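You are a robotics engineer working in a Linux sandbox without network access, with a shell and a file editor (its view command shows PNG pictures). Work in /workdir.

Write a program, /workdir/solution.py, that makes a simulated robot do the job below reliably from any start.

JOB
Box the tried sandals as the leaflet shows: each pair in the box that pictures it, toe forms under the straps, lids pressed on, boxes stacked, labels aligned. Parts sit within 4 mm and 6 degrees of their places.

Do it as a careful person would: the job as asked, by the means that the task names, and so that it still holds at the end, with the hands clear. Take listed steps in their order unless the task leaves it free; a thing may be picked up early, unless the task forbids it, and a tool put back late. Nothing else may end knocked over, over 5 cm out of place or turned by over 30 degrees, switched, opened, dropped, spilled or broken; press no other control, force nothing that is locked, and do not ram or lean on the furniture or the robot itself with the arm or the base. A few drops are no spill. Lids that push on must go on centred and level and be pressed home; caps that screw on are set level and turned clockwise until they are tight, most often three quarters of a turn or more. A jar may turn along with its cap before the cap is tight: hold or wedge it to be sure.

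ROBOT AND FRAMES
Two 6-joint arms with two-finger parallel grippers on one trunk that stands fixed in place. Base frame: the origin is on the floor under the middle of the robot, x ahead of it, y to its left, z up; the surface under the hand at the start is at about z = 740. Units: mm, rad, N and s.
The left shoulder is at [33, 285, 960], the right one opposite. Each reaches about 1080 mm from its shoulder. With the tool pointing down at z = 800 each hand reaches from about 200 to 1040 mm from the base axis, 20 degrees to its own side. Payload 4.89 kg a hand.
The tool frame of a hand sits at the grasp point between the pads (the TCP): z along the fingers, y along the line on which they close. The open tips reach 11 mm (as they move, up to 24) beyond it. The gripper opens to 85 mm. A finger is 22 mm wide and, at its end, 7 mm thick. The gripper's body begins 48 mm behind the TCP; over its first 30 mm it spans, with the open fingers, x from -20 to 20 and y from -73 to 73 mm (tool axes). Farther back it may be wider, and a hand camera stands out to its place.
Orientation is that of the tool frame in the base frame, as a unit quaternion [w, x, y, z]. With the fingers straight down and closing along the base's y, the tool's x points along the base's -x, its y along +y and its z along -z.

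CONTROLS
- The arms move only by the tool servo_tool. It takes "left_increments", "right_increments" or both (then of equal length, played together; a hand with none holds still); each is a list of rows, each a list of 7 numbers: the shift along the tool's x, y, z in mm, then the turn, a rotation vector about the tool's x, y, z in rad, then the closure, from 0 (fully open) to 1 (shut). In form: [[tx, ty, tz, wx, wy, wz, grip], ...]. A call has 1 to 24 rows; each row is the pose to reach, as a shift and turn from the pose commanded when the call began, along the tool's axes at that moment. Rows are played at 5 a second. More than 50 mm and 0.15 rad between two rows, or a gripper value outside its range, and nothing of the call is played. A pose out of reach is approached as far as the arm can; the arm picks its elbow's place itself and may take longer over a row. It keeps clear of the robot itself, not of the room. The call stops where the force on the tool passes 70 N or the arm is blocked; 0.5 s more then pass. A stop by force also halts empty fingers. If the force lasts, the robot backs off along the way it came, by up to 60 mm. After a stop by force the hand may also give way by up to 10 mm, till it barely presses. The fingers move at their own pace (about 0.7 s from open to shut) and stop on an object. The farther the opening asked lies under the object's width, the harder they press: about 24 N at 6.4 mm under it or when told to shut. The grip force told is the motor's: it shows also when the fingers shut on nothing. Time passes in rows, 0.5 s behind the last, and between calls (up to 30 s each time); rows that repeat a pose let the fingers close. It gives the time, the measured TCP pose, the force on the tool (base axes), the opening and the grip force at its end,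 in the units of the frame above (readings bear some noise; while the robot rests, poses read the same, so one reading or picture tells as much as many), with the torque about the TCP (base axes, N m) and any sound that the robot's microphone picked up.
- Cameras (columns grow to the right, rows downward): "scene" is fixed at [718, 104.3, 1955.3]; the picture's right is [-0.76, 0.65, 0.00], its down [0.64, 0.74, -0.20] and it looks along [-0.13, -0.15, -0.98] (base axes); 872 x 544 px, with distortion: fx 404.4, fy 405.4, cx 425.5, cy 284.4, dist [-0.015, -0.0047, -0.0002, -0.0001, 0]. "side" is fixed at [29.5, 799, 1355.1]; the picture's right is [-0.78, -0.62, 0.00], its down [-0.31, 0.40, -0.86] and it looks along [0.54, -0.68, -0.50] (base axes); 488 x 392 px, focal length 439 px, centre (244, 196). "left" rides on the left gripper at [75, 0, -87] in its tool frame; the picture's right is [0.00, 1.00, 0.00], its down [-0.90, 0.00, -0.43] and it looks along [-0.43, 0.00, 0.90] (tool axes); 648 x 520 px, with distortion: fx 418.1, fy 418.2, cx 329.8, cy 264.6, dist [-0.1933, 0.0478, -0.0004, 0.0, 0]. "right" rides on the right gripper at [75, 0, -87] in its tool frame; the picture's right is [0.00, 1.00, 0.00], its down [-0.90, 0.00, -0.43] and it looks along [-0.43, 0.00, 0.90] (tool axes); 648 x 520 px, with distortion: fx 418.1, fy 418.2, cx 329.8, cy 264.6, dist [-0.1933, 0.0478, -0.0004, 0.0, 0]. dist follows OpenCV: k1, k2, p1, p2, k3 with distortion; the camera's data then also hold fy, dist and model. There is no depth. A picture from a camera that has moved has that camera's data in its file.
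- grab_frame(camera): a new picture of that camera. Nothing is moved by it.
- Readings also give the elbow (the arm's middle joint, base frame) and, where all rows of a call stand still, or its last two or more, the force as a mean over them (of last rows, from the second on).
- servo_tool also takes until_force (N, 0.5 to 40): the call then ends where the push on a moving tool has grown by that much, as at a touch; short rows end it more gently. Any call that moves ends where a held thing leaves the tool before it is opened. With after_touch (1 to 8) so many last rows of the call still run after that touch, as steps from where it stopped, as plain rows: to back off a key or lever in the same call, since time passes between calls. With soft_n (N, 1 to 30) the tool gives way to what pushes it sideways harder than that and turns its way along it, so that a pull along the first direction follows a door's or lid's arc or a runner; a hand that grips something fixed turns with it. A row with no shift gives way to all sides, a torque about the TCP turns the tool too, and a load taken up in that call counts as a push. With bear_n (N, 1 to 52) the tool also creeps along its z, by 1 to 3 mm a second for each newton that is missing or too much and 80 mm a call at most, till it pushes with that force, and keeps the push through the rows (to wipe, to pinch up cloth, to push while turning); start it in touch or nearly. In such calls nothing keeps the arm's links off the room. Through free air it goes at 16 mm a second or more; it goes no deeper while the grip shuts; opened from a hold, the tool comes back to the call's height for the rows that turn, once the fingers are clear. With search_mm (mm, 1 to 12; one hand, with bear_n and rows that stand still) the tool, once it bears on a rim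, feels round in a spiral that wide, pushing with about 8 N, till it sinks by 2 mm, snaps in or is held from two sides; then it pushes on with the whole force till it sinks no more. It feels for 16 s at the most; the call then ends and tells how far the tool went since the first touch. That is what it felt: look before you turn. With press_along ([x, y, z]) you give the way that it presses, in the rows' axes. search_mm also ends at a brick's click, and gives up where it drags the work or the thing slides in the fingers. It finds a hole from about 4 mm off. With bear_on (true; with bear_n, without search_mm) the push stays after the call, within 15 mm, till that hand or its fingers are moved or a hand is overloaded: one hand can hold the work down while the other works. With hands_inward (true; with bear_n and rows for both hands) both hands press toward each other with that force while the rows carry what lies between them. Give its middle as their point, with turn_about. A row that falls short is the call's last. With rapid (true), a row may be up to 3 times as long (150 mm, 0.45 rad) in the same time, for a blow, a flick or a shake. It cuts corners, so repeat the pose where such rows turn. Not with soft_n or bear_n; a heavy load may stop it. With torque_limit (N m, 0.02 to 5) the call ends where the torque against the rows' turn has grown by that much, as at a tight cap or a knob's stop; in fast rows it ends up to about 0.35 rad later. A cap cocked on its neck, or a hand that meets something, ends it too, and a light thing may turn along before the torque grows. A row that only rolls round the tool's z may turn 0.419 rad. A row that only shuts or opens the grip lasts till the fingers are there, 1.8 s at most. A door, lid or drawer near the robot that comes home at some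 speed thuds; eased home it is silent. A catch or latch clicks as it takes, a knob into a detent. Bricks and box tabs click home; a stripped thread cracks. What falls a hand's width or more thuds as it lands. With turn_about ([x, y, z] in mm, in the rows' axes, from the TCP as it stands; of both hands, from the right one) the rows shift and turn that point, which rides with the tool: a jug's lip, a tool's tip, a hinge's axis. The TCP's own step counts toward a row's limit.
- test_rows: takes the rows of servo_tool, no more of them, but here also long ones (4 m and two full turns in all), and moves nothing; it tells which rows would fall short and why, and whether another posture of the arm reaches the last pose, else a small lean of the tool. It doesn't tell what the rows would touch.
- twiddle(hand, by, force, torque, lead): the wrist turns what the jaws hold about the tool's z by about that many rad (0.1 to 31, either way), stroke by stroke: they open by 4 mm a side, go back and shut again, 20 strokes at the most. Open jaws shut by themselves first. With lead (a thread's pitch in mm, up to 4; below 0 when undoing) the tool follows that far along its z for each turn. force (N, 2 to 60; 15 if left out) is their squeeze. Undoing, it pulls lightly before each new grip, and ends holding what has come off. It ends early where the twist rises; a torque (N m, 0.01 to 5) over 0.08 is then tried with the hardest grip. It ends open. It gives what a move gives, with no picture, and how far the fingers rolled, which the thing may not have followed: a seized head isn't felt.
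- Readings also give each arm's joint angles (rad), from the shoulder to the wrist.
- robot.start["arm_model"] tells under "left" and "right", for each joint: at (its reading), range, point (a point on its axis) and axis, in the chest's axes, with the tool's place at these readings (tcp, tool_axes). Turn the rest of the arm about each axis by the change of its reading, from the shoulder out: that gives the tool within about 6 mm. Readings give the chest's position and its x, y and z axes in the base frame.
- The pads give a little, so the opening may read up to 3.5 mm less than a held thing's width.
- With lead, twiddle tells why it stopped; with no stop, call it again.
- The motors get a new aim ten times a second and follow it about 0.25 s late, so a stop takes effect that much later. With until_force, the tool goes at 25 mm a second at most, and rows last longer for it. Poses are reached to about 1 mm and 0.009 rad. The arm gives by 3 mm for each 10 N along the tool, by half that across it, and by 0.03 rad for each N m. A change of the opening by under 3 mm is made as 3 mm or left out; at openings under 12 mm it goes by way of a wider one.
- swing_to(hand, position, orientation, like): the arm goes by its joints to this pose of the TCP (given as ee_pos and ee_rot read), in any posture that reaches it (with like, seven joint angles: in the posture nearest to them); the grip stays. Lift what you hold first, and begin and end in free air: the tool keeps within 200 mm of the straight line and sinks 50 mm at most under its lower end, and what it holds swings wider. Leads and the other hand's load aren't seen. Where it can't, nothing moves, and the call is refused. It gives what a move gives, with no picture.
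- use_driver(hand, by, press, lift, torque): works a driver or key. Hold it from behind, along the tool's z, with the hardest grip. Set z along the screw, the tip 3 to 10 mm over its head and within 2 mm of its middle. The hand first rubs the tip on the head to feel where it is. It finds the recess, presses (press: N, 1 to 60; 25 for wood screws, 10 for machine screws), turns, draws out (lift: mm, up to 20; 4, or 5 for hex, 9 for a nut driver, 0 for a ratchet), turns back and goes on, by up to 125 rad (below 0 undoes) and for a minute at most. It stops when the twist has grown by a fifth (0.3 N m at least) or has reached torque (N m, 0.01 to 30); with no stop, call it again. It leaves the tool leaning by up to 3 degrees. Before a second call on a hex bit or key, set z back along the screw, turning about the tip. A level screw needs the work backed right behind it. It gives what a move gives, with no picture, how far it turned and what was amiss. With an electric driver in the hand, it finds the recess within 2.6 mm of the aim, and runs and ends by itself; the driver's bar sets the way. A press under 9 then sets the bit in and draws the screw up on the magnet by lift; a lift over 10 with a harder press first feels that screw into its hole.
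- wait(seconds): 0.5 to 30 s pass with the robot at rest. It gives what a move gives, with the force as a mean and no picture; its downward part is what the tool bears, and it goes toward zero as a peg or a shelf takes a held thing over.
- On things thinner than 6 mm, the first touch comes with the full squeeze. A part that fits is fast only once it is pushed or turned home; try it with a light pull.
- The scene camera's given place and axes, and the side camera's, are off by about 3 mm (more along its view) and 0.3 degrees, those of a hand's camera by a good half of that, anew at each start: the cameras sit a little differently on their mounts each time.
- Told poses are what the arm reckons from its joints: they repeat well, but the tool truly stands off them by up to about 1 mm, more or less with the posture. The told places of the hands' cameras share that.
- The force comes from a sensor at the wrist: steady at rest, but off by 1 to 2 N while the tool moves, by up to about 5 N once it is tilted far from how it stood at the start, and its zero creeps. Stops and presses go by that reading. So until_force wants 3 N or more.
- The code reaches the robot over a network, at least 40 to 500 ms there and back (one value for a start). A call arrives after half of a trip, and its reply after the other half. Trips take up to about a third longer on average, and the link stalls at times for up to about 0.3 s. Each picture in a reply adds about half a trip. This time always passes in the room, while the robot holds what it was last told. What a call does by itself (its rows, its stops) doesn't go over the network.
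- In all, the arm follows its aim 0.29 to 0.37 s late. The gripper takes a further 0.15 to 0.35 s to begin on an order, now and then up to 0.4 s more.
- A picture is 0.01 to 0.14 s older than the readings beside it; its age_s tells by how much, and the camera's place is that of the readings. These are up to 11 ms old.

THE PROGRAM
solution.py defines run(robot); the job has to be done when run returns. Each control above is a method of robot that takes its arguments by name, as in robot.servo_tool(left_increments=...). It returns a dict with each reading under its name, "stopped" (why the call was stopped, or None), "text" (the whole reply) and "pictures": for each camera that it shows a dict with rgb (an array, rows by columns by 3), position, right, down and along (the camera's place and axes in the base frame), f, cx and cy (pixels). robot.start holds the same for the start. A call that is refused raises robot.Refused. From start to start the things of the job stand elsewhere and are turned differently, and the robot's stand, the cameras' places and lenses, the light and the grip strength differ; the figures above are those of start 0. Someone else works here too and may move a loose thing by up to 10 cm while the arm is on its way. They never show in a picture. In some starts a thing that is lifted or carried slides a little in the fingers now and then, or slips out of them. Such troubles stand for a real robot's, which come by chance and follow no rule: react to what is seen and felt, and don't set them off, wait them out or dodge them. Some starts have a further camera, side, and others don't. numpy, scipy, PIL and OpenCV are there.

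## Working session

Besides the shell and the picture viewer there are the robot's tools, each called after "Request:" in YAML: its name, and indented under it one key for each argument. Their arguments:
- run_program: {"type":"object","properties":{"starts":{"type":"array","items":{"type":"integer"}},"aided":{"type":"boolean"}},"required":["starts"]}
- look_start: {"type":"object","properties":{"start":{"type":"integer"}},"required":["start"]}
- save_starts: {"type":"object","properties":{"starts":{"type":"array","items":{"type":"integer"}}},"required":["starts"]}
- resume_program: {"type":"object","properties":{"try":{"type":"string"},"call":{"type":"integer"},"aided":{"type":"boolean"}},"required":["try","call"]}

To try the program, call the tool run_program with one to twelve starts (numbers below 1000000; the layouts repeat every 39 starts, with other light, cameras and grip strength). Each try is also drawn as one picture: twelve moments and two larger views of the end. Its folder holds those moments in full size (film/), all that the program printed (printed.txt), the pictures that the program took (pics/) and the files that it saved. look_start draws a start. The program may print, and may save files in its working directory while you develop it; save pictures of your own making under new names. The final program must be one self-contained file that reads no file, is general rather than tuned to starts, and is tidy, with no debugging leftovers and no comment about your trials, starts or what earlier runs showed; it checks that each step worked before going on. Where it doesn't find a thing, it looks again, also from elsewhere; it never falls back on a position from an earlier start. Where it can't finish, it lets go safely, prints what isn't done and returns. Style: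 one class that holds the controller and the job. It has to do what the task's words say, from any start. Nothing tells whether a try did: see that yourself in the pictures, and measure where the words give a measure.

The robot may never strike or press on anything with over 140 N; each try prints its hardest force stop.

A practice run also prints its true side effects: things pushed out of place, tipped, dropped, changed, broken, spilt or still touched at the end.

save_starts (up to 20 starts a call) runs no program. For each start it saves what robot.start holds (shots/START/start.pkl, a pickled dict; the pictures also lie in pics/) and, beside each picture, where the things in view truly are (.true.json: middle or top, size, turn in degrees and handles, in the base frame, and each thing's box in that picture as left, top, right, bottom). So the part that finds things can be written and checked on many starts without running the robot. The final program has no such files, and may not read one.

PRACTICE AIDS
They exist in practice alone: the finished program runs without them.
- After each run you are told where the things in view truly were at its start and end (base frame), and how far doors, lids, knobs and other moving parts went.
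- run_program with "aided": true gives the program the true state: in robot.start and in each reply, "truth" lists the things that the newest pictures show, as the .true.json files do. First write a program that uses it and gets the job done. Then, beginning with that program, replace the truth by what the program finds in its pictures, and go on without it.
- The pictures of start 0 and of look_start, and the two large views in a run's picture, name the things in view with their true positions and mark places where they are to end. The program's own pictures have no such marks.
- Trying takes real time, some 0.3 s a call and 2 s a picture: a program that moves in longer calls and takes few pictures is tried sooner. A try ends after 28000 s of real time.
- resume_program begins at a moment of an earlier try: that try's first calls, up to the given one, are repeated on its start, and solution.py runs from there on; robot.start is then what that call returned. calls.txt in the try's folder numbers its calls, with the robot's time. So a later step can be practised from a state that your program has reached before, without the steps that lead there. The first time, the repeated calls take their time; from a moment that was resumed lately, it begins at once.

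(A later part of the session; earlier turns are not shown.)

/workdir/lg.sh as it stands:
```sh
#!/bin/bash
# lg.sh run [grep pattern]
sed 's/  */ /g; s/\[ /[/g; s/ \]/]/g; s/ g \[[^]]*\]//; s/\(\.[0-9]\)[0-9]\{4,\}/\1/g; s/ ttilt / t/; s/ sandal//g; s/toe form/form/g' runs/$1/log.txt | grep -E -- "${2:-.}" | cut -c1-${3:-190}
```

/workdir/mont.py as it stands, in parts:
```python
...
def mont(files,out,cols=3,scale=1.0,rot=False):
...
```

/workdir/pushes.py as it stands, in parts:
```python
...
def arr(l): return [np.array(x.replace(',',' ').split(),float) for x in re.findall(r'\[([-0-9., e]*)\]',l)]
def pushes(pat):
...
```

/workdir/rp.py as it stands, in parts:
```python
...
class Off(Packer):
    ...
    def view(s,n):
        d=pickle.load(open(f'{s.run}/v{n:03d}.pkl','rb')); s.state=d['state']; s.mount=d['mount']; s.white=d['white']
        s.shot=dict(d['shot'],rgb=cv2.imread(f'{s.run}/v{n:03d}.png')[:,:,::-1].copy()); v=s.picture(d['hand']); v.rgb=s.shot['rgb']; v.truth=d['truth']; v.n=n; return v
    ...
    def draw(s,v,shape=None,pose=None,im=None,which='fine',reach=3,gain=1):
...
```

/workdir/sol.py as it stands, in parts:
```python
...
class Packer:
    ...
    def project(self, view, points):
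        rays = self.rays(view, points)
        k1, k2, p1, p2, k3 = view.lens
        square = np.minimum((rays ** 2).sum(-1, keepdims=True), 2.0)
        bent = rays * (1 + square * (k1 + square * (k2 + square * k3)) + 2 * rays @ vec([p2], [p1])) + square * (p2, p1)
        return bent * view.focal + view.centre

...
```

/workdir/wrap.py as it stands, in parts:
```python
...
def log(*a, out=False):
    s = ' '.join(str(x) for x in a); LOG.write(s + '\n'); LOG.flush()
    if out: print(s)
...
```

```bash
cd /workdir; cat > tmp/x.py <<'E'
from pushes import *
pushes('runs/048*')
E
python - < tmp/x.py; for r in runs/048*; do r=${r#runs/}; echo $r $(./lg.sh $r "< lid_miss" | sed 's/.*< lid_miss//' | tr '\n' ' ') ; done
```

```text
048_14 cl m(-58,-2.0,0)t(-57,-2,-1) |f2.7 m(-24,-3.2,-1)t(-23,-4,-2) |f4.3 m(2,-1.9,1)t(4,-4,-2) |f5.4 m(24,-0.7,2)t(25,-2,0)
048_14 cr m(-59,-6.2,-1)t(-58,-7,0) |f2.9 m(-26,-5.2,2)t(-24,-5,2) |f3.3 m(2,-3.7,2)t(3,-4,3) |f3.3 m(23,-1.7,3)t(24,-1,3)
048_14 tl m(-58,0.0,0)t(-57,-0,0) |f1.6 m(-24,-0.3,1)t(-23,-1,1) |f1.6 m(2,0.7,1)t(4,-0,1) |f1.2 m(22,1.5,0)t(24,2,1)
048_14 tr m(-58,-1.2,-3)t(-57,-1,-3) |f0.2 m(-26,-1.7,-4)t(-24,-2,-5) |f0.7 m(3,-1.2,-3)t(4,-1,-4) |f1.1 m(24,-0.3,-2)t(24,-0,-3)
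048_2 cl m(-57,0.9,-0)t(-56,1,-1) |f1.6 m(-24,1.0,-2)t(-22,0,-3) |f1.7 m(3,1.4,-2)t(5,1,-3) |f2.2 m(23,2.4,-1)t(25,2,-3)
048_2 cr m(-59,-5.3,-1)t(-58,-5,-1) |f2.4 m(-25,-3.8,0)t(-24,-3,1) |f2.4 m(2,-2.3,1)t(2,-2,2) |f2.1 m(25,-0.7,0)t(24,0,1)
048_2 tl m(-58,0.6,1)t(-57,1,1) |f1.4 m(-25,0.3,0)t(-23,0,1) |f1.0 m(2,1.3,0)t(3,1,1) |f0.4 m(23,1.0,-0)t(25,1,0)
048_2 tr m(-60,-3.8,-1)t(-59,-4,0) |f1.9 m(-26,-2.8,-2)t(-25,-3,-3) |f1.8 m(4,-1.7,-2)t(5,-2,-2) |f1.9 m(24,-0.1,0)t(25,-1,-3)
048_20 cl m(-59,0.3,0)t(-57,-0,0) |f1.8 m(-26,0.8,-3)t(-24,-1,-3) |f1.8 m(3,1.6,-3)t(5,1,-3) |f2.2 m(23,2.3,-2)t(25,2,-2)
048_20 cr m(-58,-4.8,-1)t(-57,-4,-1) |f2.1 m(-24,-4.2,-1)t(-23,-3,-2) |f2.7 m(4,-3.3,-0)t(4,-3,0) |f3.4 m(23,-0.5,-0)t(22,1,3)
048_20 tl m(-59,0.1,-1)t(-58,-1,0) |f1.3 m(-27,0.2,-2)t(-25,-1,-3) |f1.5 m(3,0.9,-2)t(5,0,-2) |f2.0 m(24,1.1,-3)t(26,1,-2)
048_20 tr m(-59,-4.9,-1)t(-58,-5,0) |f2.2 m(-25,-3.9,-1)t(-24,-4,-2) |f2.4 m(4,-2.4,-1)t(5,-3,-2) |f2.4 m(25,-1.2,-1)t(25,-1,-2)
048_27 cl m(-58,1.4,-1)t(-57,1,-1) |f1.0 m(-27,1.6,-3)t(-25,1,-3) |f1.0 m(4,1.9,-4)t(6,2,-3) |f1.6 m(24,2.7,-4)t(25,3,-3)
048_27 cr m(-59,-2.1,-1)t(-59,-1,-1) |f1.0 m(-27,-1.7,-3)t(-26,-1,-4) |f0.9 m(4,-1.9,-3)t(4,-2,-4) |f1.6 m(22,-1.1,-2)t(24,-1,-3)
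048_27 tl m(-57,-0.1,1)t(-56,-0,0) |f2.1 m(-24,-0.1,2)t(-23,0,1) |f1.8 m(3,0.2,1)t(5,-0,1) |f2.2 m(23,1.6,1)t(24,2,1)
048_27 tr m(-59,-4.1,0)t(-58,-4,1) |f2.3 m(-26,-3.5,-1)t(-25,-3,-1) |f2.5 m(3,-3.4,-2)t(5,-3,-2) |f3.7 m(23,-1.0,1)t(25,-1,-1)
048_33 cl m(-59,1.6,0)t(-58,2,0) |f1.0 m(-26,-1.4,-2)t(-25,-3,-4) |f2.4 m(3,-3.1,-2)t(4,-4,-4) |f5.8 m(22,-2.2,2)t(24,-4,-5) |f8.2 m(25,-1.7,4)t(26,-4,-4)
048_33 cr m(-58,-5.0,1)t(-57,-5,2) |f3.1 m(-26,-4.1,0)t(-24,-4,-1) |f3.2 m(4,-2.6,0)t(4,-3,-1) |f3.4 m(23,-1.0,0)t(25,-1,-1)
048_33 tl m(-58,0.2,-0)t(-57,0,0) |f1.4 m(-27,-0.1,1)t(-25,0,1) |f1.2 m(3,1.1,1)t(5,1,1) |f0.6 m(23,0.5,0)t(25,1,0)
048_33 tr m(-57,-6.3,0)t(-56,-6,0) |f3.3 m(-24,-4.4,0)t(-22,-4,-1) |f3.4 m(3,-2.2,-0)t(4,-2,-1) |f2.9 m(23,-1.4,-0)t(24,-1,0)
048_9 cl m(-59,-1.5,0)t(-57,-1,-1) |f2.3 m(-26,-0.8,2)t(-24,-1,1) |f2.1 m(3,0.3,1)t(5,-0,1) |f1.9 m(23,0.5,1)t(25,1,0)
048_9 cr m(-58,-4.5,-1)t(-57,-4,-1) |f2.2 m(-24,-5.3,-3)t(-23,-5,-5) |f3.9 m(5,-5.1,-2)t(4,-5,-3) |f6.5 m(22,-3.2,1)t(24,-4,-3)
048_9 tl m(-58,-0.2,-0)t(-57,-1,-1) |f1.8 m(-25,-0.1,-2)t(-24,-1,-3) |f2.2 m(3,0.4,-2)t(5,0,-3) |f2.9 m(23,1.6,-1)t(25,1,-2)
048_9 tr m(-58,-2.0,0)t(-58,-1,0) |f1.2 m(-24,-2.1,-2)t(-23,-1,-3) |f1.1 m(6,-2.3,-2)t(4,-2,-4) |f1.9 m(22,-0.9,-1)t(22,-1,-3) |f1.7 m(24,-0.5,-0)t(24,-1,-3)
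048_start14 [0.1 1. -11.2 -0.3] [-0. 0.3 -10.3 -0.2] [0.7 1.5 -11.9 -0.2] [0.2 0.1 -9.8 -0.1]
048_start2 [0.5 0.3 -13.4 -0.6] [-0.7 -0.8 -9.8 -0.] [0.1 -0.3 -10. -0.2] [-0.5 0.7 -11.6 -0.3] [0.1 0.2 -10.3 -0.3] [-0.1 -0.2 -9.6 -0.]
048_start20 [0.3 -1.2 -12.7 -0.] [0.2 0.2 -10.4 -0.2] [0.5 -0.7 -11.8 -0.4] [-0.3 0.1 -9.8 -0.2]
048_start27 [0.2 0.6 -12.5 0.] [0.5 0.4 -12.1 -0.1]
048_start33 [0.4 -1.5 -12. 0.] [0.1 0.1 -10. -0.] [0.9 -1.3 -11.7 0.1] [-0.3 0.3 -9.8 -0.4] [0.4 -0.2 -9.6 0.2]
048_start9 [0.9 -2.3 -11.6 -0.4] [0.3 0. -10.2 -0.3] [-0.4 -0.2 -10.4 0.3] [0.8 0.1 -9.3 -0.4] [-0.8 -0. -10.1 0.2] [-0.4 0.1 -10.4 0.4] [1.2 -1.1 -11.4 -0.2] [0.3 0.5 -10.2 0.1]
```

```bash
cd /workdir; ./lg.sh 048_start33 . 140 | awk '/> insert_form/{n++} n==1' | sed -n '/< install/,$p' | head -32; cat > tmp/x.py <<'E'
from pushes import *
ims=[]
for run,idx in (('048_start33',(0,1,2,3)),('048_start14',(0,1,2,3))):
    L=open(f'runs/{run}/log.txt').read().splitlines(); o=Off(run)
    I=[i for i,l in enumerate(L) if '< form_in_sandal' in l]
    for k in idx:
        i=I[k]; n=int(arr(L[i-1])[0][0]); v=o.view(n); p=arr(L[i-1])[2]; im=o.draw(v,gain=1.5); c=o.project(v,p[None,:3])[0].astype(int)
        ims.append(im[max(c[1]-110,0):c[1]+110,c[0]-90:c[0]+90])
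mont(ims,'tmp/m.png',4,2)
E
python - < tmp/x.py
```

```text
 < install (left, [379.9 147.7 768.3 1.7 0. -0.])
 > form_in_sandal c118 t264 (left, coral left, [-58.7 1.4 15.3 1.1 -0. 0.])
 fit coral left [44] -> [439.2 146.8 753. 0.5 0. -0.] q 0.44 ERR [0.2 -0.2 0.] -0.5 t0
 fit form [44] -> [379.9 148. 768.3 1.1 1.2 -0.] q 0.95 ERR [-0.9 0. 0.3] 0.1 t1
 fit form [44] -> [379.9 148. 768.3 0.8 1.2 -0.] q 0.97 ERR [-0.9 -0. 0.3] -0.2 t1
 < form_in_sandal [-59.3 1.6 15.3 0.3 1.2 -0.]
 > push c120 t269 (left, coral left, [-94.3 1.4 16.], 1.0, 33.0)
 > form_in_sandal c123 t282 (left, coral left, [-26.3 0.8 0. -2. 0. 0.])
 fit coral left [45] -> [439.1 147. 753. 0.5 0. -0.] q 0.56 ERR [0.1 -0. 0.] -0.5 t0
 fit form [45] -> [412.7 145.4 767.4 -1.4 2.8 0.] q 0.81 ERR [-0.8 1.4 0.4] 1.6 t3
 fit form [45] -> [412.8 145.3 767.4 -1.5 2.8 0.] q 0.83 ERR [-0.8 1.3 0.4] 1.5 t3
 < form_in_sandal [-26.3 -1.4 14.4 -2. 2.8 0.]
 > push c125 t287 (left, coral left, [-61.3 -0.3 16.1], 2.4, 30.2)
 > form_in_sandal c128 t300 (left, coral left, [3.9 0.7 0. -0.5 0. 0.])
 fit coral left [46] -> [439.3 146.8 753. 0.5 0. -0.] q 0.62 ERR [0.3 -0.2 0.] -0.5 t0
 fit form [46] -> [442.2 144.7 766.2 0.5 2.3 0.] q 0.36 ERR [-0.4 1.7 0.2] 3.5 t2
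 fit form [46] -> [442.3 143.7 766.2 -1.6 2.3 -0.1] q 0.38 ERR [-0.3 0.7 0.1] 1.4 t2
 < form_in_sandal [3. -3.1 13.1 -2.1 2.3 -0.1]
 > push c130 t305 (left, coral left, [-32. -1.8 14.6], 5.8, 21.7)
 > form_in_sandal c133 t317 (left, coral left, [23.9 1.1 0. 1.2 0. 0.])
 fit coral left [47] -> [439.3 146.9 753. 0.5 0. 0.] q 0.66 ERR [0.3 -0.1 0.] -0.5 t0
 fit form [47] -> [461.4 145.4 765.7 2.5 1.2 0.] q 0.26 ERR [-1.4 2.5 0.7] 6.5 t1
 fit form [47] -> [461.6 144.9 765.7 2.2 1.2 0.] q 0.36 ERR [-1.2 1.9 0.7] 6.2 t1
 < form_in_sandal [22.3 -2.2 12.7 1.6 1.2 0.]
 > push c135 t322 (left, coral left, [-12.7 -3.2 13.4], 8.1, 3.6)
 > form_in_sandal c138 t334 (left, coral left, [23.9 -0.5 0. 4. 0. 0.])
 fit coral left [48] -> [439.2 146.9 753. 0.5 0. 0.] q 0.66 ERR [0.2 -0.1 0.] -0.5 t0
 fit form [48] -> [463.9 145.7 765.6 4.8 1.2 0.] q 0.26 ERR [-0.9 2.7 0.6] 7.8 t1
 fit form [48] -> [463.9 145.4 765.6 4.4 1.2 -0.] q 0.30 ERR [-0.9 2.4 0.6] 7.4 t1
 < form_in_sandal [24.7 -1.7 12.6 3.9 1.2 -0.]
```

View /workdir/tmp/m.png

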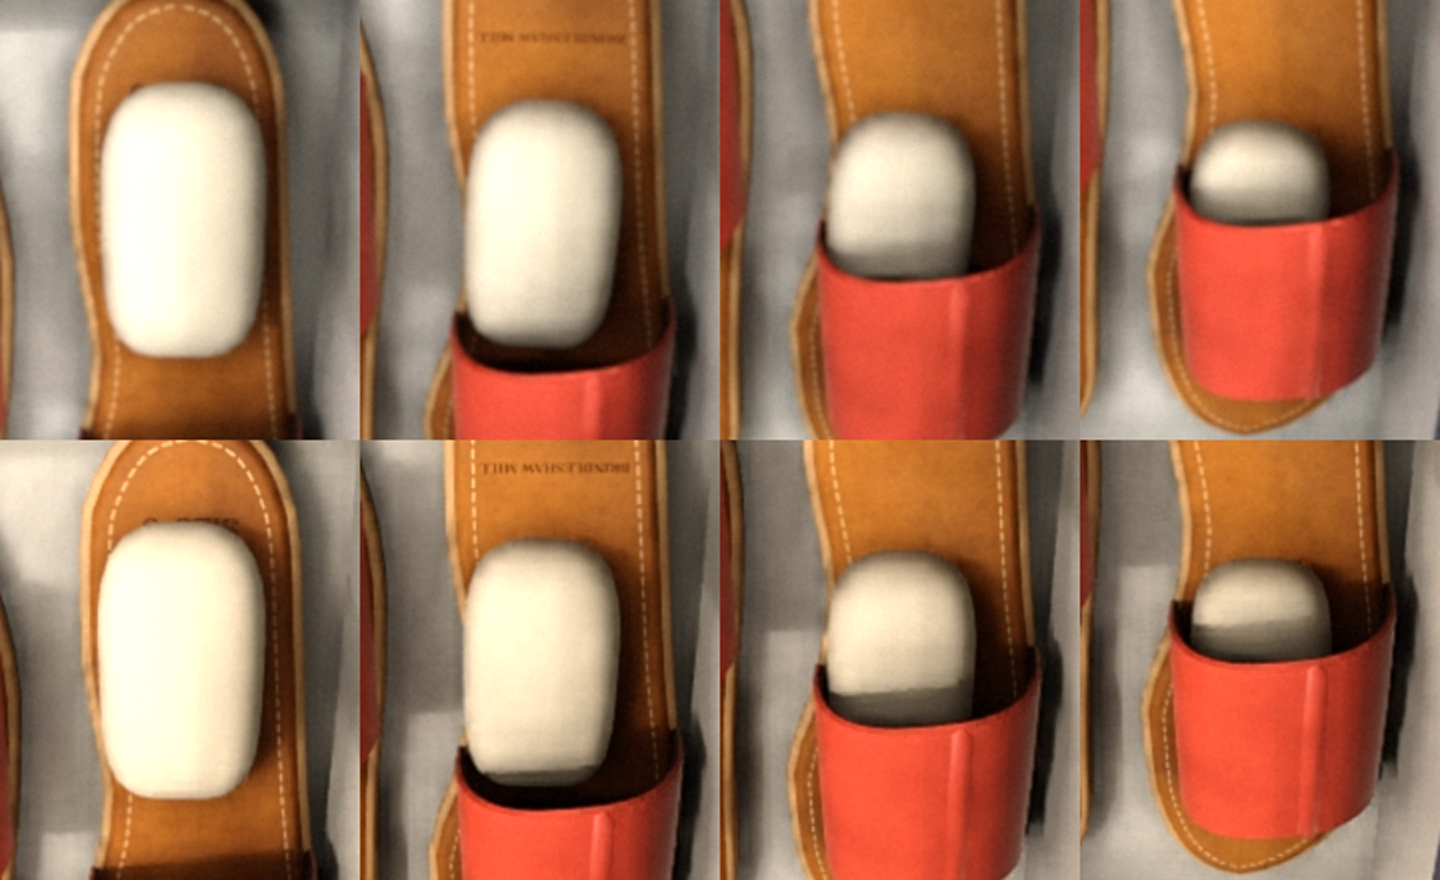

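```bash
cd /workdir && wc -l sol.py wrap.py && sed -n 1,420p sol.py
```

```text
 1062 sol.py
   71 wrap.py
 1133 total
"""Boxes two pairs of sandals with their toe forms, closes the boxes and stacks them.

A pose is (x, y, z, yaw, pitch, roll) in mm and degrees, of the middle of a thing's underside.
A box's x points away from its label, a sandal's toward its toe, a lid's and a toe form's along their length.
"""
import re
from contextlib import suppress
from types import SimpleNamespace

import cv2
import numpy as np
from scipy.interpolate import CubicSpline
from scipy.spatial.transform import Rotation

HANDS = ('left', 'right')
SIDE = {'left': 1, 'right': -1}
DOWN = np.diag([-1.0, 1.0, -1.0])
CAMERA = np.array([75.0, 0.0, -87.0])

BOARD = 749.0
BOX_FLOOR, BOX_HEIGHT, LID_SEAT, LID_HEIGHT = 4.0, 96.0, 70.0, 28.0
FORM_START, FORM_HOME, FORM_OUTWARD = -58.0, 23.5, 1.6
FORM_REAR, FORM_SKEW, FORM_ASIDE, PUSH_LEAD = 35.0, -3.0, -2.5, 42.7
SANDAL_BERTH = 6.0
LEAN = 10.0

# How far a fit may stray from its guess, in each part of the pose.
FREE = (15, 15, 12, 10, 10, 10)
LEVEL = (15, 15, 0.01, 10, 0.01, 0.01)


def vec(*values):
    return np.array(values, float)


def unit(vector):
    return vector / np.linalg.norm(vector)


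def turn(yaw=0.0, pitch=0.0, roll=0.0):
    return Rotation.from_euler('ZYX', [yaw, pitch, roll], degrees=True).as_matrix()


def frame(point, axes):
    return np.append(point, Rotation.from_matrix(axes).as_euler('ZYX', degrees=True))


def world(pose, points):
    return np.asarray(points, float) @ turn(*pose[3:]).T + pose[:3]


def compose(parent, pose):
    return frame(world(parent, pose[:3]), turn(*parent[3:]) @ turn(*pose[3:]))


def relative(parent, pose):
    axes = turn(*parent[3:]).T
    return frame(axes @ (pose[:3] - parent[:3]), axes @ turn(*pose[3:]))


def facing(shape, pose, yaw):
    """The pose, turned by half where the shape looks the same that way and its x then lies nearer to the yaw."""
    flip = shape.period == 180 and abs(wrap(pose[3] - yaw)) > 90
    return compose(pose, vec(0, 0, 0, 180 * flip, 0, 0))


def tilt(pose):
    return np.degrees(np.arccos(min(turn(*pose[3:])[2, 2], 1)))


def best_of(fits):
    return max(fits, key=lambda fit: fit[1])


def apart(first, second):
    return np.linalg.norm(first[:2] - second[:2])


def wrap(angle, period=360.0):
    return (angle + period / 2) % period - period / 2


def ramp(values, low, high):
    return np.clip((values - low) / (high - low), 0, 1)


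def rectangle(length, width, z):
    return vec((1, 1, 1), (-1, 1, 1), (-1, -1, 1), (1, -1, 1)) * (length / 2, width / 2, z)


def oval(length, width, z):
    angles = np.linspace(0, 2 * np.pi, 48, endpoint=False)
    circle = np.column_stack([np.cos(angles), np.sin(angles), 0 * angles])
    return np.sign(circle) * np.abs(circle) ** 0.6 * (length / 2, width / 2, 0) + (0, 0, z)


def footbed(x):
    return np.interp(x, (-55, 20), (15.4, 11.7))


def on_footbed(x, y, yaw):
    """The pose of a toe form in its sandal's frame."""
    heel, toe = footbed(x - 25), footbed(x + 25)
    return vec(x, y, (heel + toe) / 2 + 0.4, yaw, np.degrees((heel - toe) / 50), 0)


def tip_length(opening):
    return np.sqrt(57.5 ** 2 - (opening / 2 - 5.5) ** 2) - 33


# Shares from 0 to 1, by log(red / green), log(blue / green) and log(green), all taken against the boxes' grey.
COLOURS = {
    'navy': lambda u, v, g: (np.maximum(ramp(v, 0.05, 0.12), ramp(-g, 0.9, 1.3) * ramp(v, -0.16, -0.08))
                             * ramp(u, -0.4, -0.25) * ramp(-u, -0.25, -0.15)),
    'grey': lambda u, v, g: ramp(-np.abs(u / 2 - v - 0.03), -0.2, -0.14) * ramp(g, -1.5, -1.1),
    'beige': lambda u, v, g: ramp(u / 2 - v, 0.03, 0.06) * ramp(v - u / 2, -0.24, -0.16) * ramp(g, -1.1, -0.7),
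    'sole': lambda u, v, g: ramp(u, 0.22, 0.32) * ramp(-v - u, -0.1, 0.05),
    'coral': lambda u, v, g: ramp(u, 0.35, 0.5) * ramp(u + v, 0.1, 0.3),
    'teal': lambda u, v, g: ramp(-u, 0.2, 0.35),
}


def colour(name, tone):
    return COLOURS[name](*np.moveaxis(tone, -1, 0))


def sandal_shape(strap, foot):
    """The shape of the left (foot 1) or right (foot -1) sandal of a pair, built round its stitch line."""
    knots = vec((-110.9, 6.0), (-83.5, 20.2), (-66.8, 21.5), (-14.9, 26.7), (2.4, 29.2), (36.6, 32.8), (69.6, 29.3),
                (85.0, 23.2), (110.9, -12.5), (94.3, -26.9), (52.9, -31.9), (44.9, -32.0), (29.0, -27.3),
                (-23.1, -16.0), (-49.5, -19.3), (-83.1, -19.7), (-91.1, -19.2), (-110.3, -7.5), (-110.9, 6.0))
    run = np.append(0, np.cumsum(np.linalg.norm(np.diff(knots, axis=0), axis=1)))
    spline = CubicSpline(run, knots * (1 if strap == 'coral' else 230 / 239), bc_type='periodic')
    marks = np.linspace(0, run[-1], 120, endpoint=False)

    def outline(margin):
        x, y = (spline(marks) + margin * spline(marks, 1)[:, ::-1] * (-1, 1)).T
        return np.column_stack([x, y * foot, footbed(x)])

    if strap == 'coral':
        crown, grasp = rectangle(56, 40, 45) + (35, 0, 0), vec(35.5, 0, 49, 90 + 4 * foot, 0, 0)
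        soft, width = 70.3, 62.8
    else:
        crown, grasp = oval(22, 22, 47) + (32, 0, 0), vec(31, 3 * foot, 49, 90 - 1.2 * foot, 0, 0)
        soft, width = 43.2, 38.4
    return SimpleNamespace(
        name=f"{strap} {'left' if foot > 0 else 'right'} sandal", foot=foot, period=360, proof=0.42,
        rough=('footbed', outline(4.5)), fine=('stitch', outline(0)), grasp=grasp, width=width, squeeze=width - 8, opening=85,
        soft=soft, play=(1, 6, 4, 3, 1.5, 5), least_slide=0.7, swings=(0, -7, -14, -21, -28, 7), sag=35,
        layers=[('sole', 0.4, outline(-1), 0), ('sole', -0.3, outline(13), 2), (strap, 0.3, crown, 0)])


def variant(shape, **changes):
    return SimpleNamespace(**{**vars(shape), **changes})


def squashed(shape, width):
    """The shape as it looks in the fingers, which shorten a soft thing."""
    if not shape.soft:
        return shape
    middle, scale = vec(shape.grasp[0], 0, 0), vec(width / shape.soft, 1, 1)
    rough, fine = ((cue, middle + (points - middle) * scale) for cue, points in (shape.rough, shape.fine))
    return variant(shape, rough=rough, fine=fine)


def plain_shape(name, cue, rings, **more):
    outline = (cue, np.vstack(rings))
    return SimpleNamespace(name=name, period=180, rough=outline, fine=outline, **more)


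# A shape's layers are (colour, weight, outline, stroke or 0 to fill); proof is the share of its outline a fit must find.
BOX = plain_shape('box', 'lining', [rectangle(295.4, 169.2, 82)], proof=0.6,
                  grasp=vec(0, -86, 70, 0, 0, 0), width=3, squeeze=0, opening=26, soft=None, play=(6, 3, 6, 2, 5, 5), least_slide=2.5, swings=(0,), sag=20,
                  layers=[('navy', 0.3, rectangle(298, 172, 96), 1), ('grey', 0.5, rectangle(268, 146, 96), 3),
                          ('grey', -0.2, rectangle(298, 172, 96), 1)])
WALLS = plain_shape('box', 'outside', [rectangle(299, 173.4, 0), rectangle(299, 173.4, BOX_HEIGHT)])
LID = plain_shape('lid', 'outside', [rectangle(306.4, 180.4, 0), rectangle(306.4, 180.4, LID_HEIGHT)], proof=0.65,
                  layers=[('navy', 0.3, rectangle(296, 170, 28), 0), ('navy', 0.4, rectangle(296, 170, 28), 2),
                          ('navy', -0.3, rectangle(326, 200, 28), 2)])
CLOSED = variant(LID, name='closed box', proof=0.45)
FORM = plain_shape('toe form', 'form',
                   [oval(70 - inset, 41.3 - inset, z) for inset, z in ((0, 2.5), (0, 7), (4.5, 14), (7.5, 17), (15, 18))],
                   proof=0.6, grasp=vec(0, 0, 17.5, 90, 0, 0), width=68.3, squeeze=64, opening=83, soft=69, play=(0.3, 6, 3, 1, 0.5, 1), least_slide=2.5, swings=(0,), sag=0,
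                   layers=[('beige', 0.55, oval(60, 31, 13), 0), ('beige', -0.45, oval(86, 57, 13), 2)])
TUCKED_FORM = plain_shape('toe form', 'shaded', [FORM.fine[1]])


class Packer:
    """Controls the robot and does the job."""

    def __init__(self, robot):
        self.robot = robot
        self.state = robot.start
        self.aim = {hand: self.tool(hand) for hand in HANDS}
        self.opening = {hand: 85.3 for hand in HANDS}
        self.mount = {hand: np.zeros(6) for hand in HANDS}
        self.white = {hand: vec(0.04, -0.07, 5.0) for hand in HANDS}
        self.ceiling = BOARD + BOX_HEIGHT + 2
        self.coral = self.lagoon = None
        self.overview = []
        self.settled = []
        self.base = {}
        self.load = None
        self.lid_route = []
        self.lid_fast = False

    # Arms

    def tool(self, hand):
        w, x, y, z = self.state[hand + '_ee_rot']
        return vec(*self.state[hand + '_ee_pos']), Rotation.from_quat([x, y, z, w]).as_matrix()

    def force(self, hand):
        return vec(*self.state[hand + '_force'])

    @staticmethod
    def heading(hand, point):
        """The tool's yaw at which the wrist is in the middle of its range."""
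        x, y = point[0] - 60, point[1] - 420 * SIDE[hand]
        return np.degrees(np.arctan2(y, x) + SIDE[hand] * np.arcsin(133 / max(np.hypot(x, y), 140)))

    def reachable(self, hand, point, axes=DOWN):
        """The point, drawn toward the arm's base as far as the reach demands."""
        point = vec(*point)
        while True:
            x, y, z = point - 242 * axes[:, 2] - (60, 420 * SIDE[hand], 960)
            if np.hypot(np.sqrt(max(x * x + y * y - 133 ** 2, 100 ** 2)) - 100, z) < 800:
                return point
            point -= turn(self.heading(hand, point)) @ vec(4, 0, 0)

    def line(self, hand, start, goal, step=40.0, count=1):
        """Tool poses from start to goal, turning the way round that the wrist allows."""
        ends = [frame(point, axes @ DOWN) for point, axes in (start, goal)]
        for end in ends:
            end[3] = self.heading(hand, end) + wrap(end[3] - self.heading(hand, end))
        change = ends[1] - ends[0]
        count = int(np.ceil(max(count, np.linalg.norm(change[:3]) / step, np.linalg.norm(change[3:]) / 7.5)))
        poses = [ends[0] + change * k / count for k in range(1, count + 1)]
        return [(pose[:3], turn(*pose[3:]) @ DOWN) for pose in poses]

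    def row(self, hand, shift, rotation):
        axes = self.aim[hand][1]
        closure = np.clip(1 - self.opening[hand] / 85.3, 0, 1)
        return [float(value) for value in (*axes.T @ shift, *axes.T @ rotation, closure)]

    def servo(self, rows, **options):
        try:
            self.state = self.robot.servo_tool(**{hand + '_increments': rows[hand] for hand in rows}, **options)
        except self.robot.Refused as refusal:
            raise RuntimeError(f'a move was refused: {refusal}') from refusal
        for sound in re.findall(r'\b(snap|pop)\b', self.state['text']):
            self.lid_fast = sound == 'snap'
        for hand in rows:
            point, axes = self.tool(hand)
            force = self.force(hand)
            self.aim[hand] = point - vec(0.15, 0.15, 0.3) * force * (np.abs(force) > 3), axes
        if self.state['stopped'] and 'until_force' not in options:
            raise RuntimeError(self.state['stopped'])

    def play(self, paths, **options):
        """Follows a path with each hand named; tells whether a touch ended it early."""
        length = max(map(len, paths.values()))
        size = int(np.ceil(length / np.ceil(length / 24)))
        for first in range(0, length, size):
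            parts = {hand: path[first:first + size] for hand, path in paths.items()}
            self.servo({hand: [self.row(hand, point - self.aim[hand][0],
                                        Rotation.from_matrix(axes @ self.aim[hand][1].T).as_rotvec())
                               for point, axes in part] for hand, part in parts.items()}, **options)
            if self.state['stopped']:
                return True
        return False

    def move(self, goals, step=40.0, **options):
        count = max(len(self.line(hand, self.aim[hand], goal, step)) for hand, goal in goals.items())
        paths = {hand: self.line(hand, self.aim[hand], goal, step, count) for hand, goal in goals.items()}
        return self.play({hand: path + path[-1:] for hand, path in paths.items()}, **options)

    def travel(self, goals, hanging=25.0):
        """Goes up, across and down, so that what hangs under the tool passes over everything."""
        def lifted(hand, point, axes):
            height = self.ceiling + hanging + 18
            return (self.reachable(hand, (*point[:2], height), axes) if point[2] < height else point), axes

        routes = {hand: [self.aim[hand], lifted(hand, *self.aim[hand]), lifted(hand, *goal), goal] for hand, goal in goals.items()}
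        step = 30.0 if self.load else 45.0
        paths = {hand: [] for hand in goals}
        for leg in range(3):
            count = max(len(self.line(hand, *route[leg:leg + 2], step)) for hand, route in routes.items())
            for hand, route in routes.items():
                paths[hand] += self.line(hand, *route[leg:leg + 2], step, count)
        self.play({hand: path + path[-1:] * 3 for hand, path in paths.items()})

    def set_opening(self, hands, opening):
        for hand in hands:
            self.opening[hand] = opening
        self.play({hand: [self.aim[hand]] * 3 for hand in hands})

    def park(self, *hands):
        goals = {hand: (vec(330, 560 * SIDE[hand], 1080), DOWN) for hand in hands}
        goals = {hand: goal for hand, goal in goals.items() if np.linalg.norm(self.aim[hand][0] - goal[0]) > 10}
        if goals:
            self.travel(goals)

    # Pictures

    def picture(self, hand):
        """A hand camera's picture as logarithmic tones, with the fingers blanked out."""
        shot = self.robot.grab_frame(camera=hand)['pictures'][hand]
        left, _, right = np.linalg.svd(vec(shot['right'], shot['down'], shot['along']))
        red, green, blue = np.log(cv2.GaussianBlur(shot['rgb'].astype(np.float32), (0, 0), 0.7) + 4).transpose(2, 0, 1)
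        view = SimpleNamespace(hand=hand, origin=vec(*shot['position']), axes=left @ right,
                               focal=vec(shot['f'], shot.get('fy', shot['f'])), centre=vec(shot['cx'], shot['cy']),
                               lens=shot.get('dist', [0] * 5), tone=np.dstack([red - green, blue - green, green]))
        point, axes = self.tool(hand)
        gap, tip = self.state[hand + '_width'] / 2, tip_length(self.state[hand + '_width'])
        pad = (gap - 2, tip + 2), (gap + 9, tip + 2), (gap - 2, tip - 42), (gap + 14, tip - 42)
        link = (gap - 2, tip - 40), (gap + 22, tip - 40), (66, -66), (gap / 2, -66)
        hidden = np.zeros(green.shape, np.uint8)
        for side in (1, -1):
            for half, section in ((12, pad), (14, link)):
                corners = vec(*[(x, side * y, z) for x in (-half, half) for y, z in section])
                pixels = np.clip(self.project(view, point + corners @ axes.T), -3000, 3000)
                cv2.fillConvexPoly(hidden, cv2.convexHull(pixels.astype(np.int32)), 1)
        view.tone[hidden > 0] = np.nan
        return view

    def look_from(self, hand, camera, yaw):
        self.park(*(other for other in HANDS if other != hand))
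        axes = turn(yaw) @ DOWN
        point = camera - axes @ CAMERA
        point[2] = max(point[2], self.ceiling + 43)
        self.travel({hand: (self.reachable(hand, point), axes)})
        return self.picture(hand)

    def look_at(self, hand, point, distance, yaw):
        distance = max(distance, self.ceiling + 130 - point[2])
        return self.look_from(hand, point[:3] + turn(yaw) @ vec(-0.22, 0, 1) * distance, yaw)

    def rays(self, view, points):
        local = world(self.mount[view.hand], (points - view.origin) @ view.axes.T)
        return local[..., :2] / np.maximum(local[..., 2:], 1)

    def project(self, view, points):
        rays = self.rays(view, points)
        k1, k2, p1, p2, k3 = view.lens
        square = np.minimum((rays ** 2).sum(-1, keepdims=True), 2.0)
        bent = rays * (1 + square * (k1 + square * (k2 + square * k3)) + 2 * rays @ vec([p2], [p1])) + square * (p2, p1)
        return bent * view.focal + view.centre

    def sample(self, view, pixels):
        maps = pixels.reshape(len(pixels), -1, 2).astype(np.float32)
        tone = cv2.remap(view.tone, maps, None, cv2.INTER_LINEAR, borderValue=(np.nan,) * 3)
        return tone.reshape(*pixels.shape[:-1], 3) - self.white[view.hand]

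    def patch(self, view, pose, half_length, half_width, z):
        """The tones that a picture shows on a level rectangle in a thing's frame."""
        x, y = np.meshgrid(np.arange(-half_length, half_length, 4), np.arange(-half_width, half_width, 4))
        return self.sample(view, self.project(view, world(pose, np.dstack([x, y, 0 * x + z]))))

    @staticmethod
    def evidence(cue, tone):
        """Strength of a cue along profiles that run outward across an outline; 1 is just enough."""
        def at(shift):
            return tone[:, 4 + shift:tone.shape[1] - 4 + shift]

        lighter = (np.exp(at(1)[..., 2]) - np.exp(at(-1)[..., 2])) / 0.06
        if cue == 'outside':
            warmer = np.maximum((at(1) - at(-1)) @ vec(0.5, -1, 0) / 0.12, 0) ** 0.3
            return np.maximum(lighter, warmer) * colour('navy', at(-2)) * (1 - colour('navy', at(3)))
        if cue == 'lining':
            return -lighter * colour('navy', at(2)) * (1 - colour('navy', at(-3)))
        if cue == 'stitch':
            inner, middle, outer = (np.exp(at(shift) @ vec(0, 1, 1)) for shift in (-2, 0, 2))
            return (2 * middle / (inner + outer) - 1) / 0.06 * colour('sole', at(-4)) * colour('sole', (at(3) + at(4)) / 2)
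        uncovered = 1 - np.maximum(colour('coral', at(4)), colour('teal', at(4)))
        if cue == 'footbed':
            return (at(-1) - at(1))[..., 0] / 0.05 * colour('sole', at(-3)) * (1 - colour('sole', at(4))) * uncovered
        if cue == 'shaded':
            bare = 1 - np.maximum.reduce([colour(name, at(-4)) for name in ('sole', 'coral', 'teal')])
            return (at(-1) - at(1)) @ vec(0, 1, 1) / 0.1 * bare * uncovered
        step = (at(1) + at(2) - at(-1) - at(-2)) @ vec(0.25, -0.5, 0)
        warmth = at(-4) @ vec(0.5, -1, 0)
        inside = ramp(warmth, 0.03, 0.06) * np.where(step > 0, ramp(-warmth, -0.32, -0.25), ramp(-warmth, -0.2, -0.15))
        return np.abs(step) / 0.035 * inside * (1 - colour('beige', at(4))) * uncovered

    def trace(self, view, cue, corners, pose, reach):
        """Points of an outline that a picture shows, their normals and pixels there, and how many were in view."""
        rays = self.rays(view, world(pose, corners)).astype(np.float32)
        order = cv2.convexHull(rays, returnPoints=False)[:, 0] if cue in ('outside', 'form', 'shaded') else np.arange(len(rays))
        sense = np.sign(cv2.contourArea(rays[order], oriented=True))
        order = np.append(order, order[0])
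        run = np.append(0, np.cumsum(np.linalg.norm(np.diff(rays[order], axis=0), axis=1)))
        marks = np.linspace(0, run[-1], int(np.clip(run[-1] / 0.012, 50, 900)), endpoint=False)
        points, ahead = (np.column_stack([np.interp(marks + lead, run, axis) for axis in corners[order].T]) for lead in (0, 0.001))
        pixels = self.project(view, world(pose, points))
        along = self.project(view, world(pose, ahead)) - pixels
        along /= np.linalg.norm(along, axis=1, keepdims=True) + 1e-9
        normals = along[:, ::-1] * (sense, -sense)
        offsets = np.arange(-reach - 5, reach + 6)
        grid = (pixels[:, None, None] + offsets[:, None, None] * normals[:, None, None]
                + np.arange(-3, 4)[:, None] * along[:, None, None])
        strength = self.evidence(cue, self.sample(view, grid).mean(2))
        in_view = np.isfinite(strength[:, reach + 1]).sum()
        strength = np.nan_to_num(strength)
        inner = strength[:, 1:-1]
        peaks = np.where((inner > 1) & (inner >= strength[:, :-2]) & (inner >= strength[:, 2:]), inner, 0)
        best = 1 + np.argmax(np.sqrt(peaks) / (1 + (offsets[5:-5] / reach) ** 2), axis=1)
        before, peak, after = (strength[np.arange(len(best)), best + k] for k in (-1, 0, 1))
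        shift = best - reach - 1 + (after - before) / np.maximum(4 * peak - 2 * before - 2 * after, 1e-6)
        found = peaks.any(1)
        return points[found], normals[found], (pixels + shift[:, None] * normals)[found], in_view

    def fit(self, shape, guess, views, slack, calibrate=False):
        """The pose that lays a shape's outline on the pictures, and the least share of it that one of them bears out."""
        hand = views[0].hand
        start = np.append(np.zeros(6), self.mount[hand] if calibrate else [])
        stiffness = np.diag(1 / vec(*slack, 2, 2, 2, 0.25, 0.25, 0.25)[:len(start)] ** 2)

        def errors(values):
            if calibrate:
```

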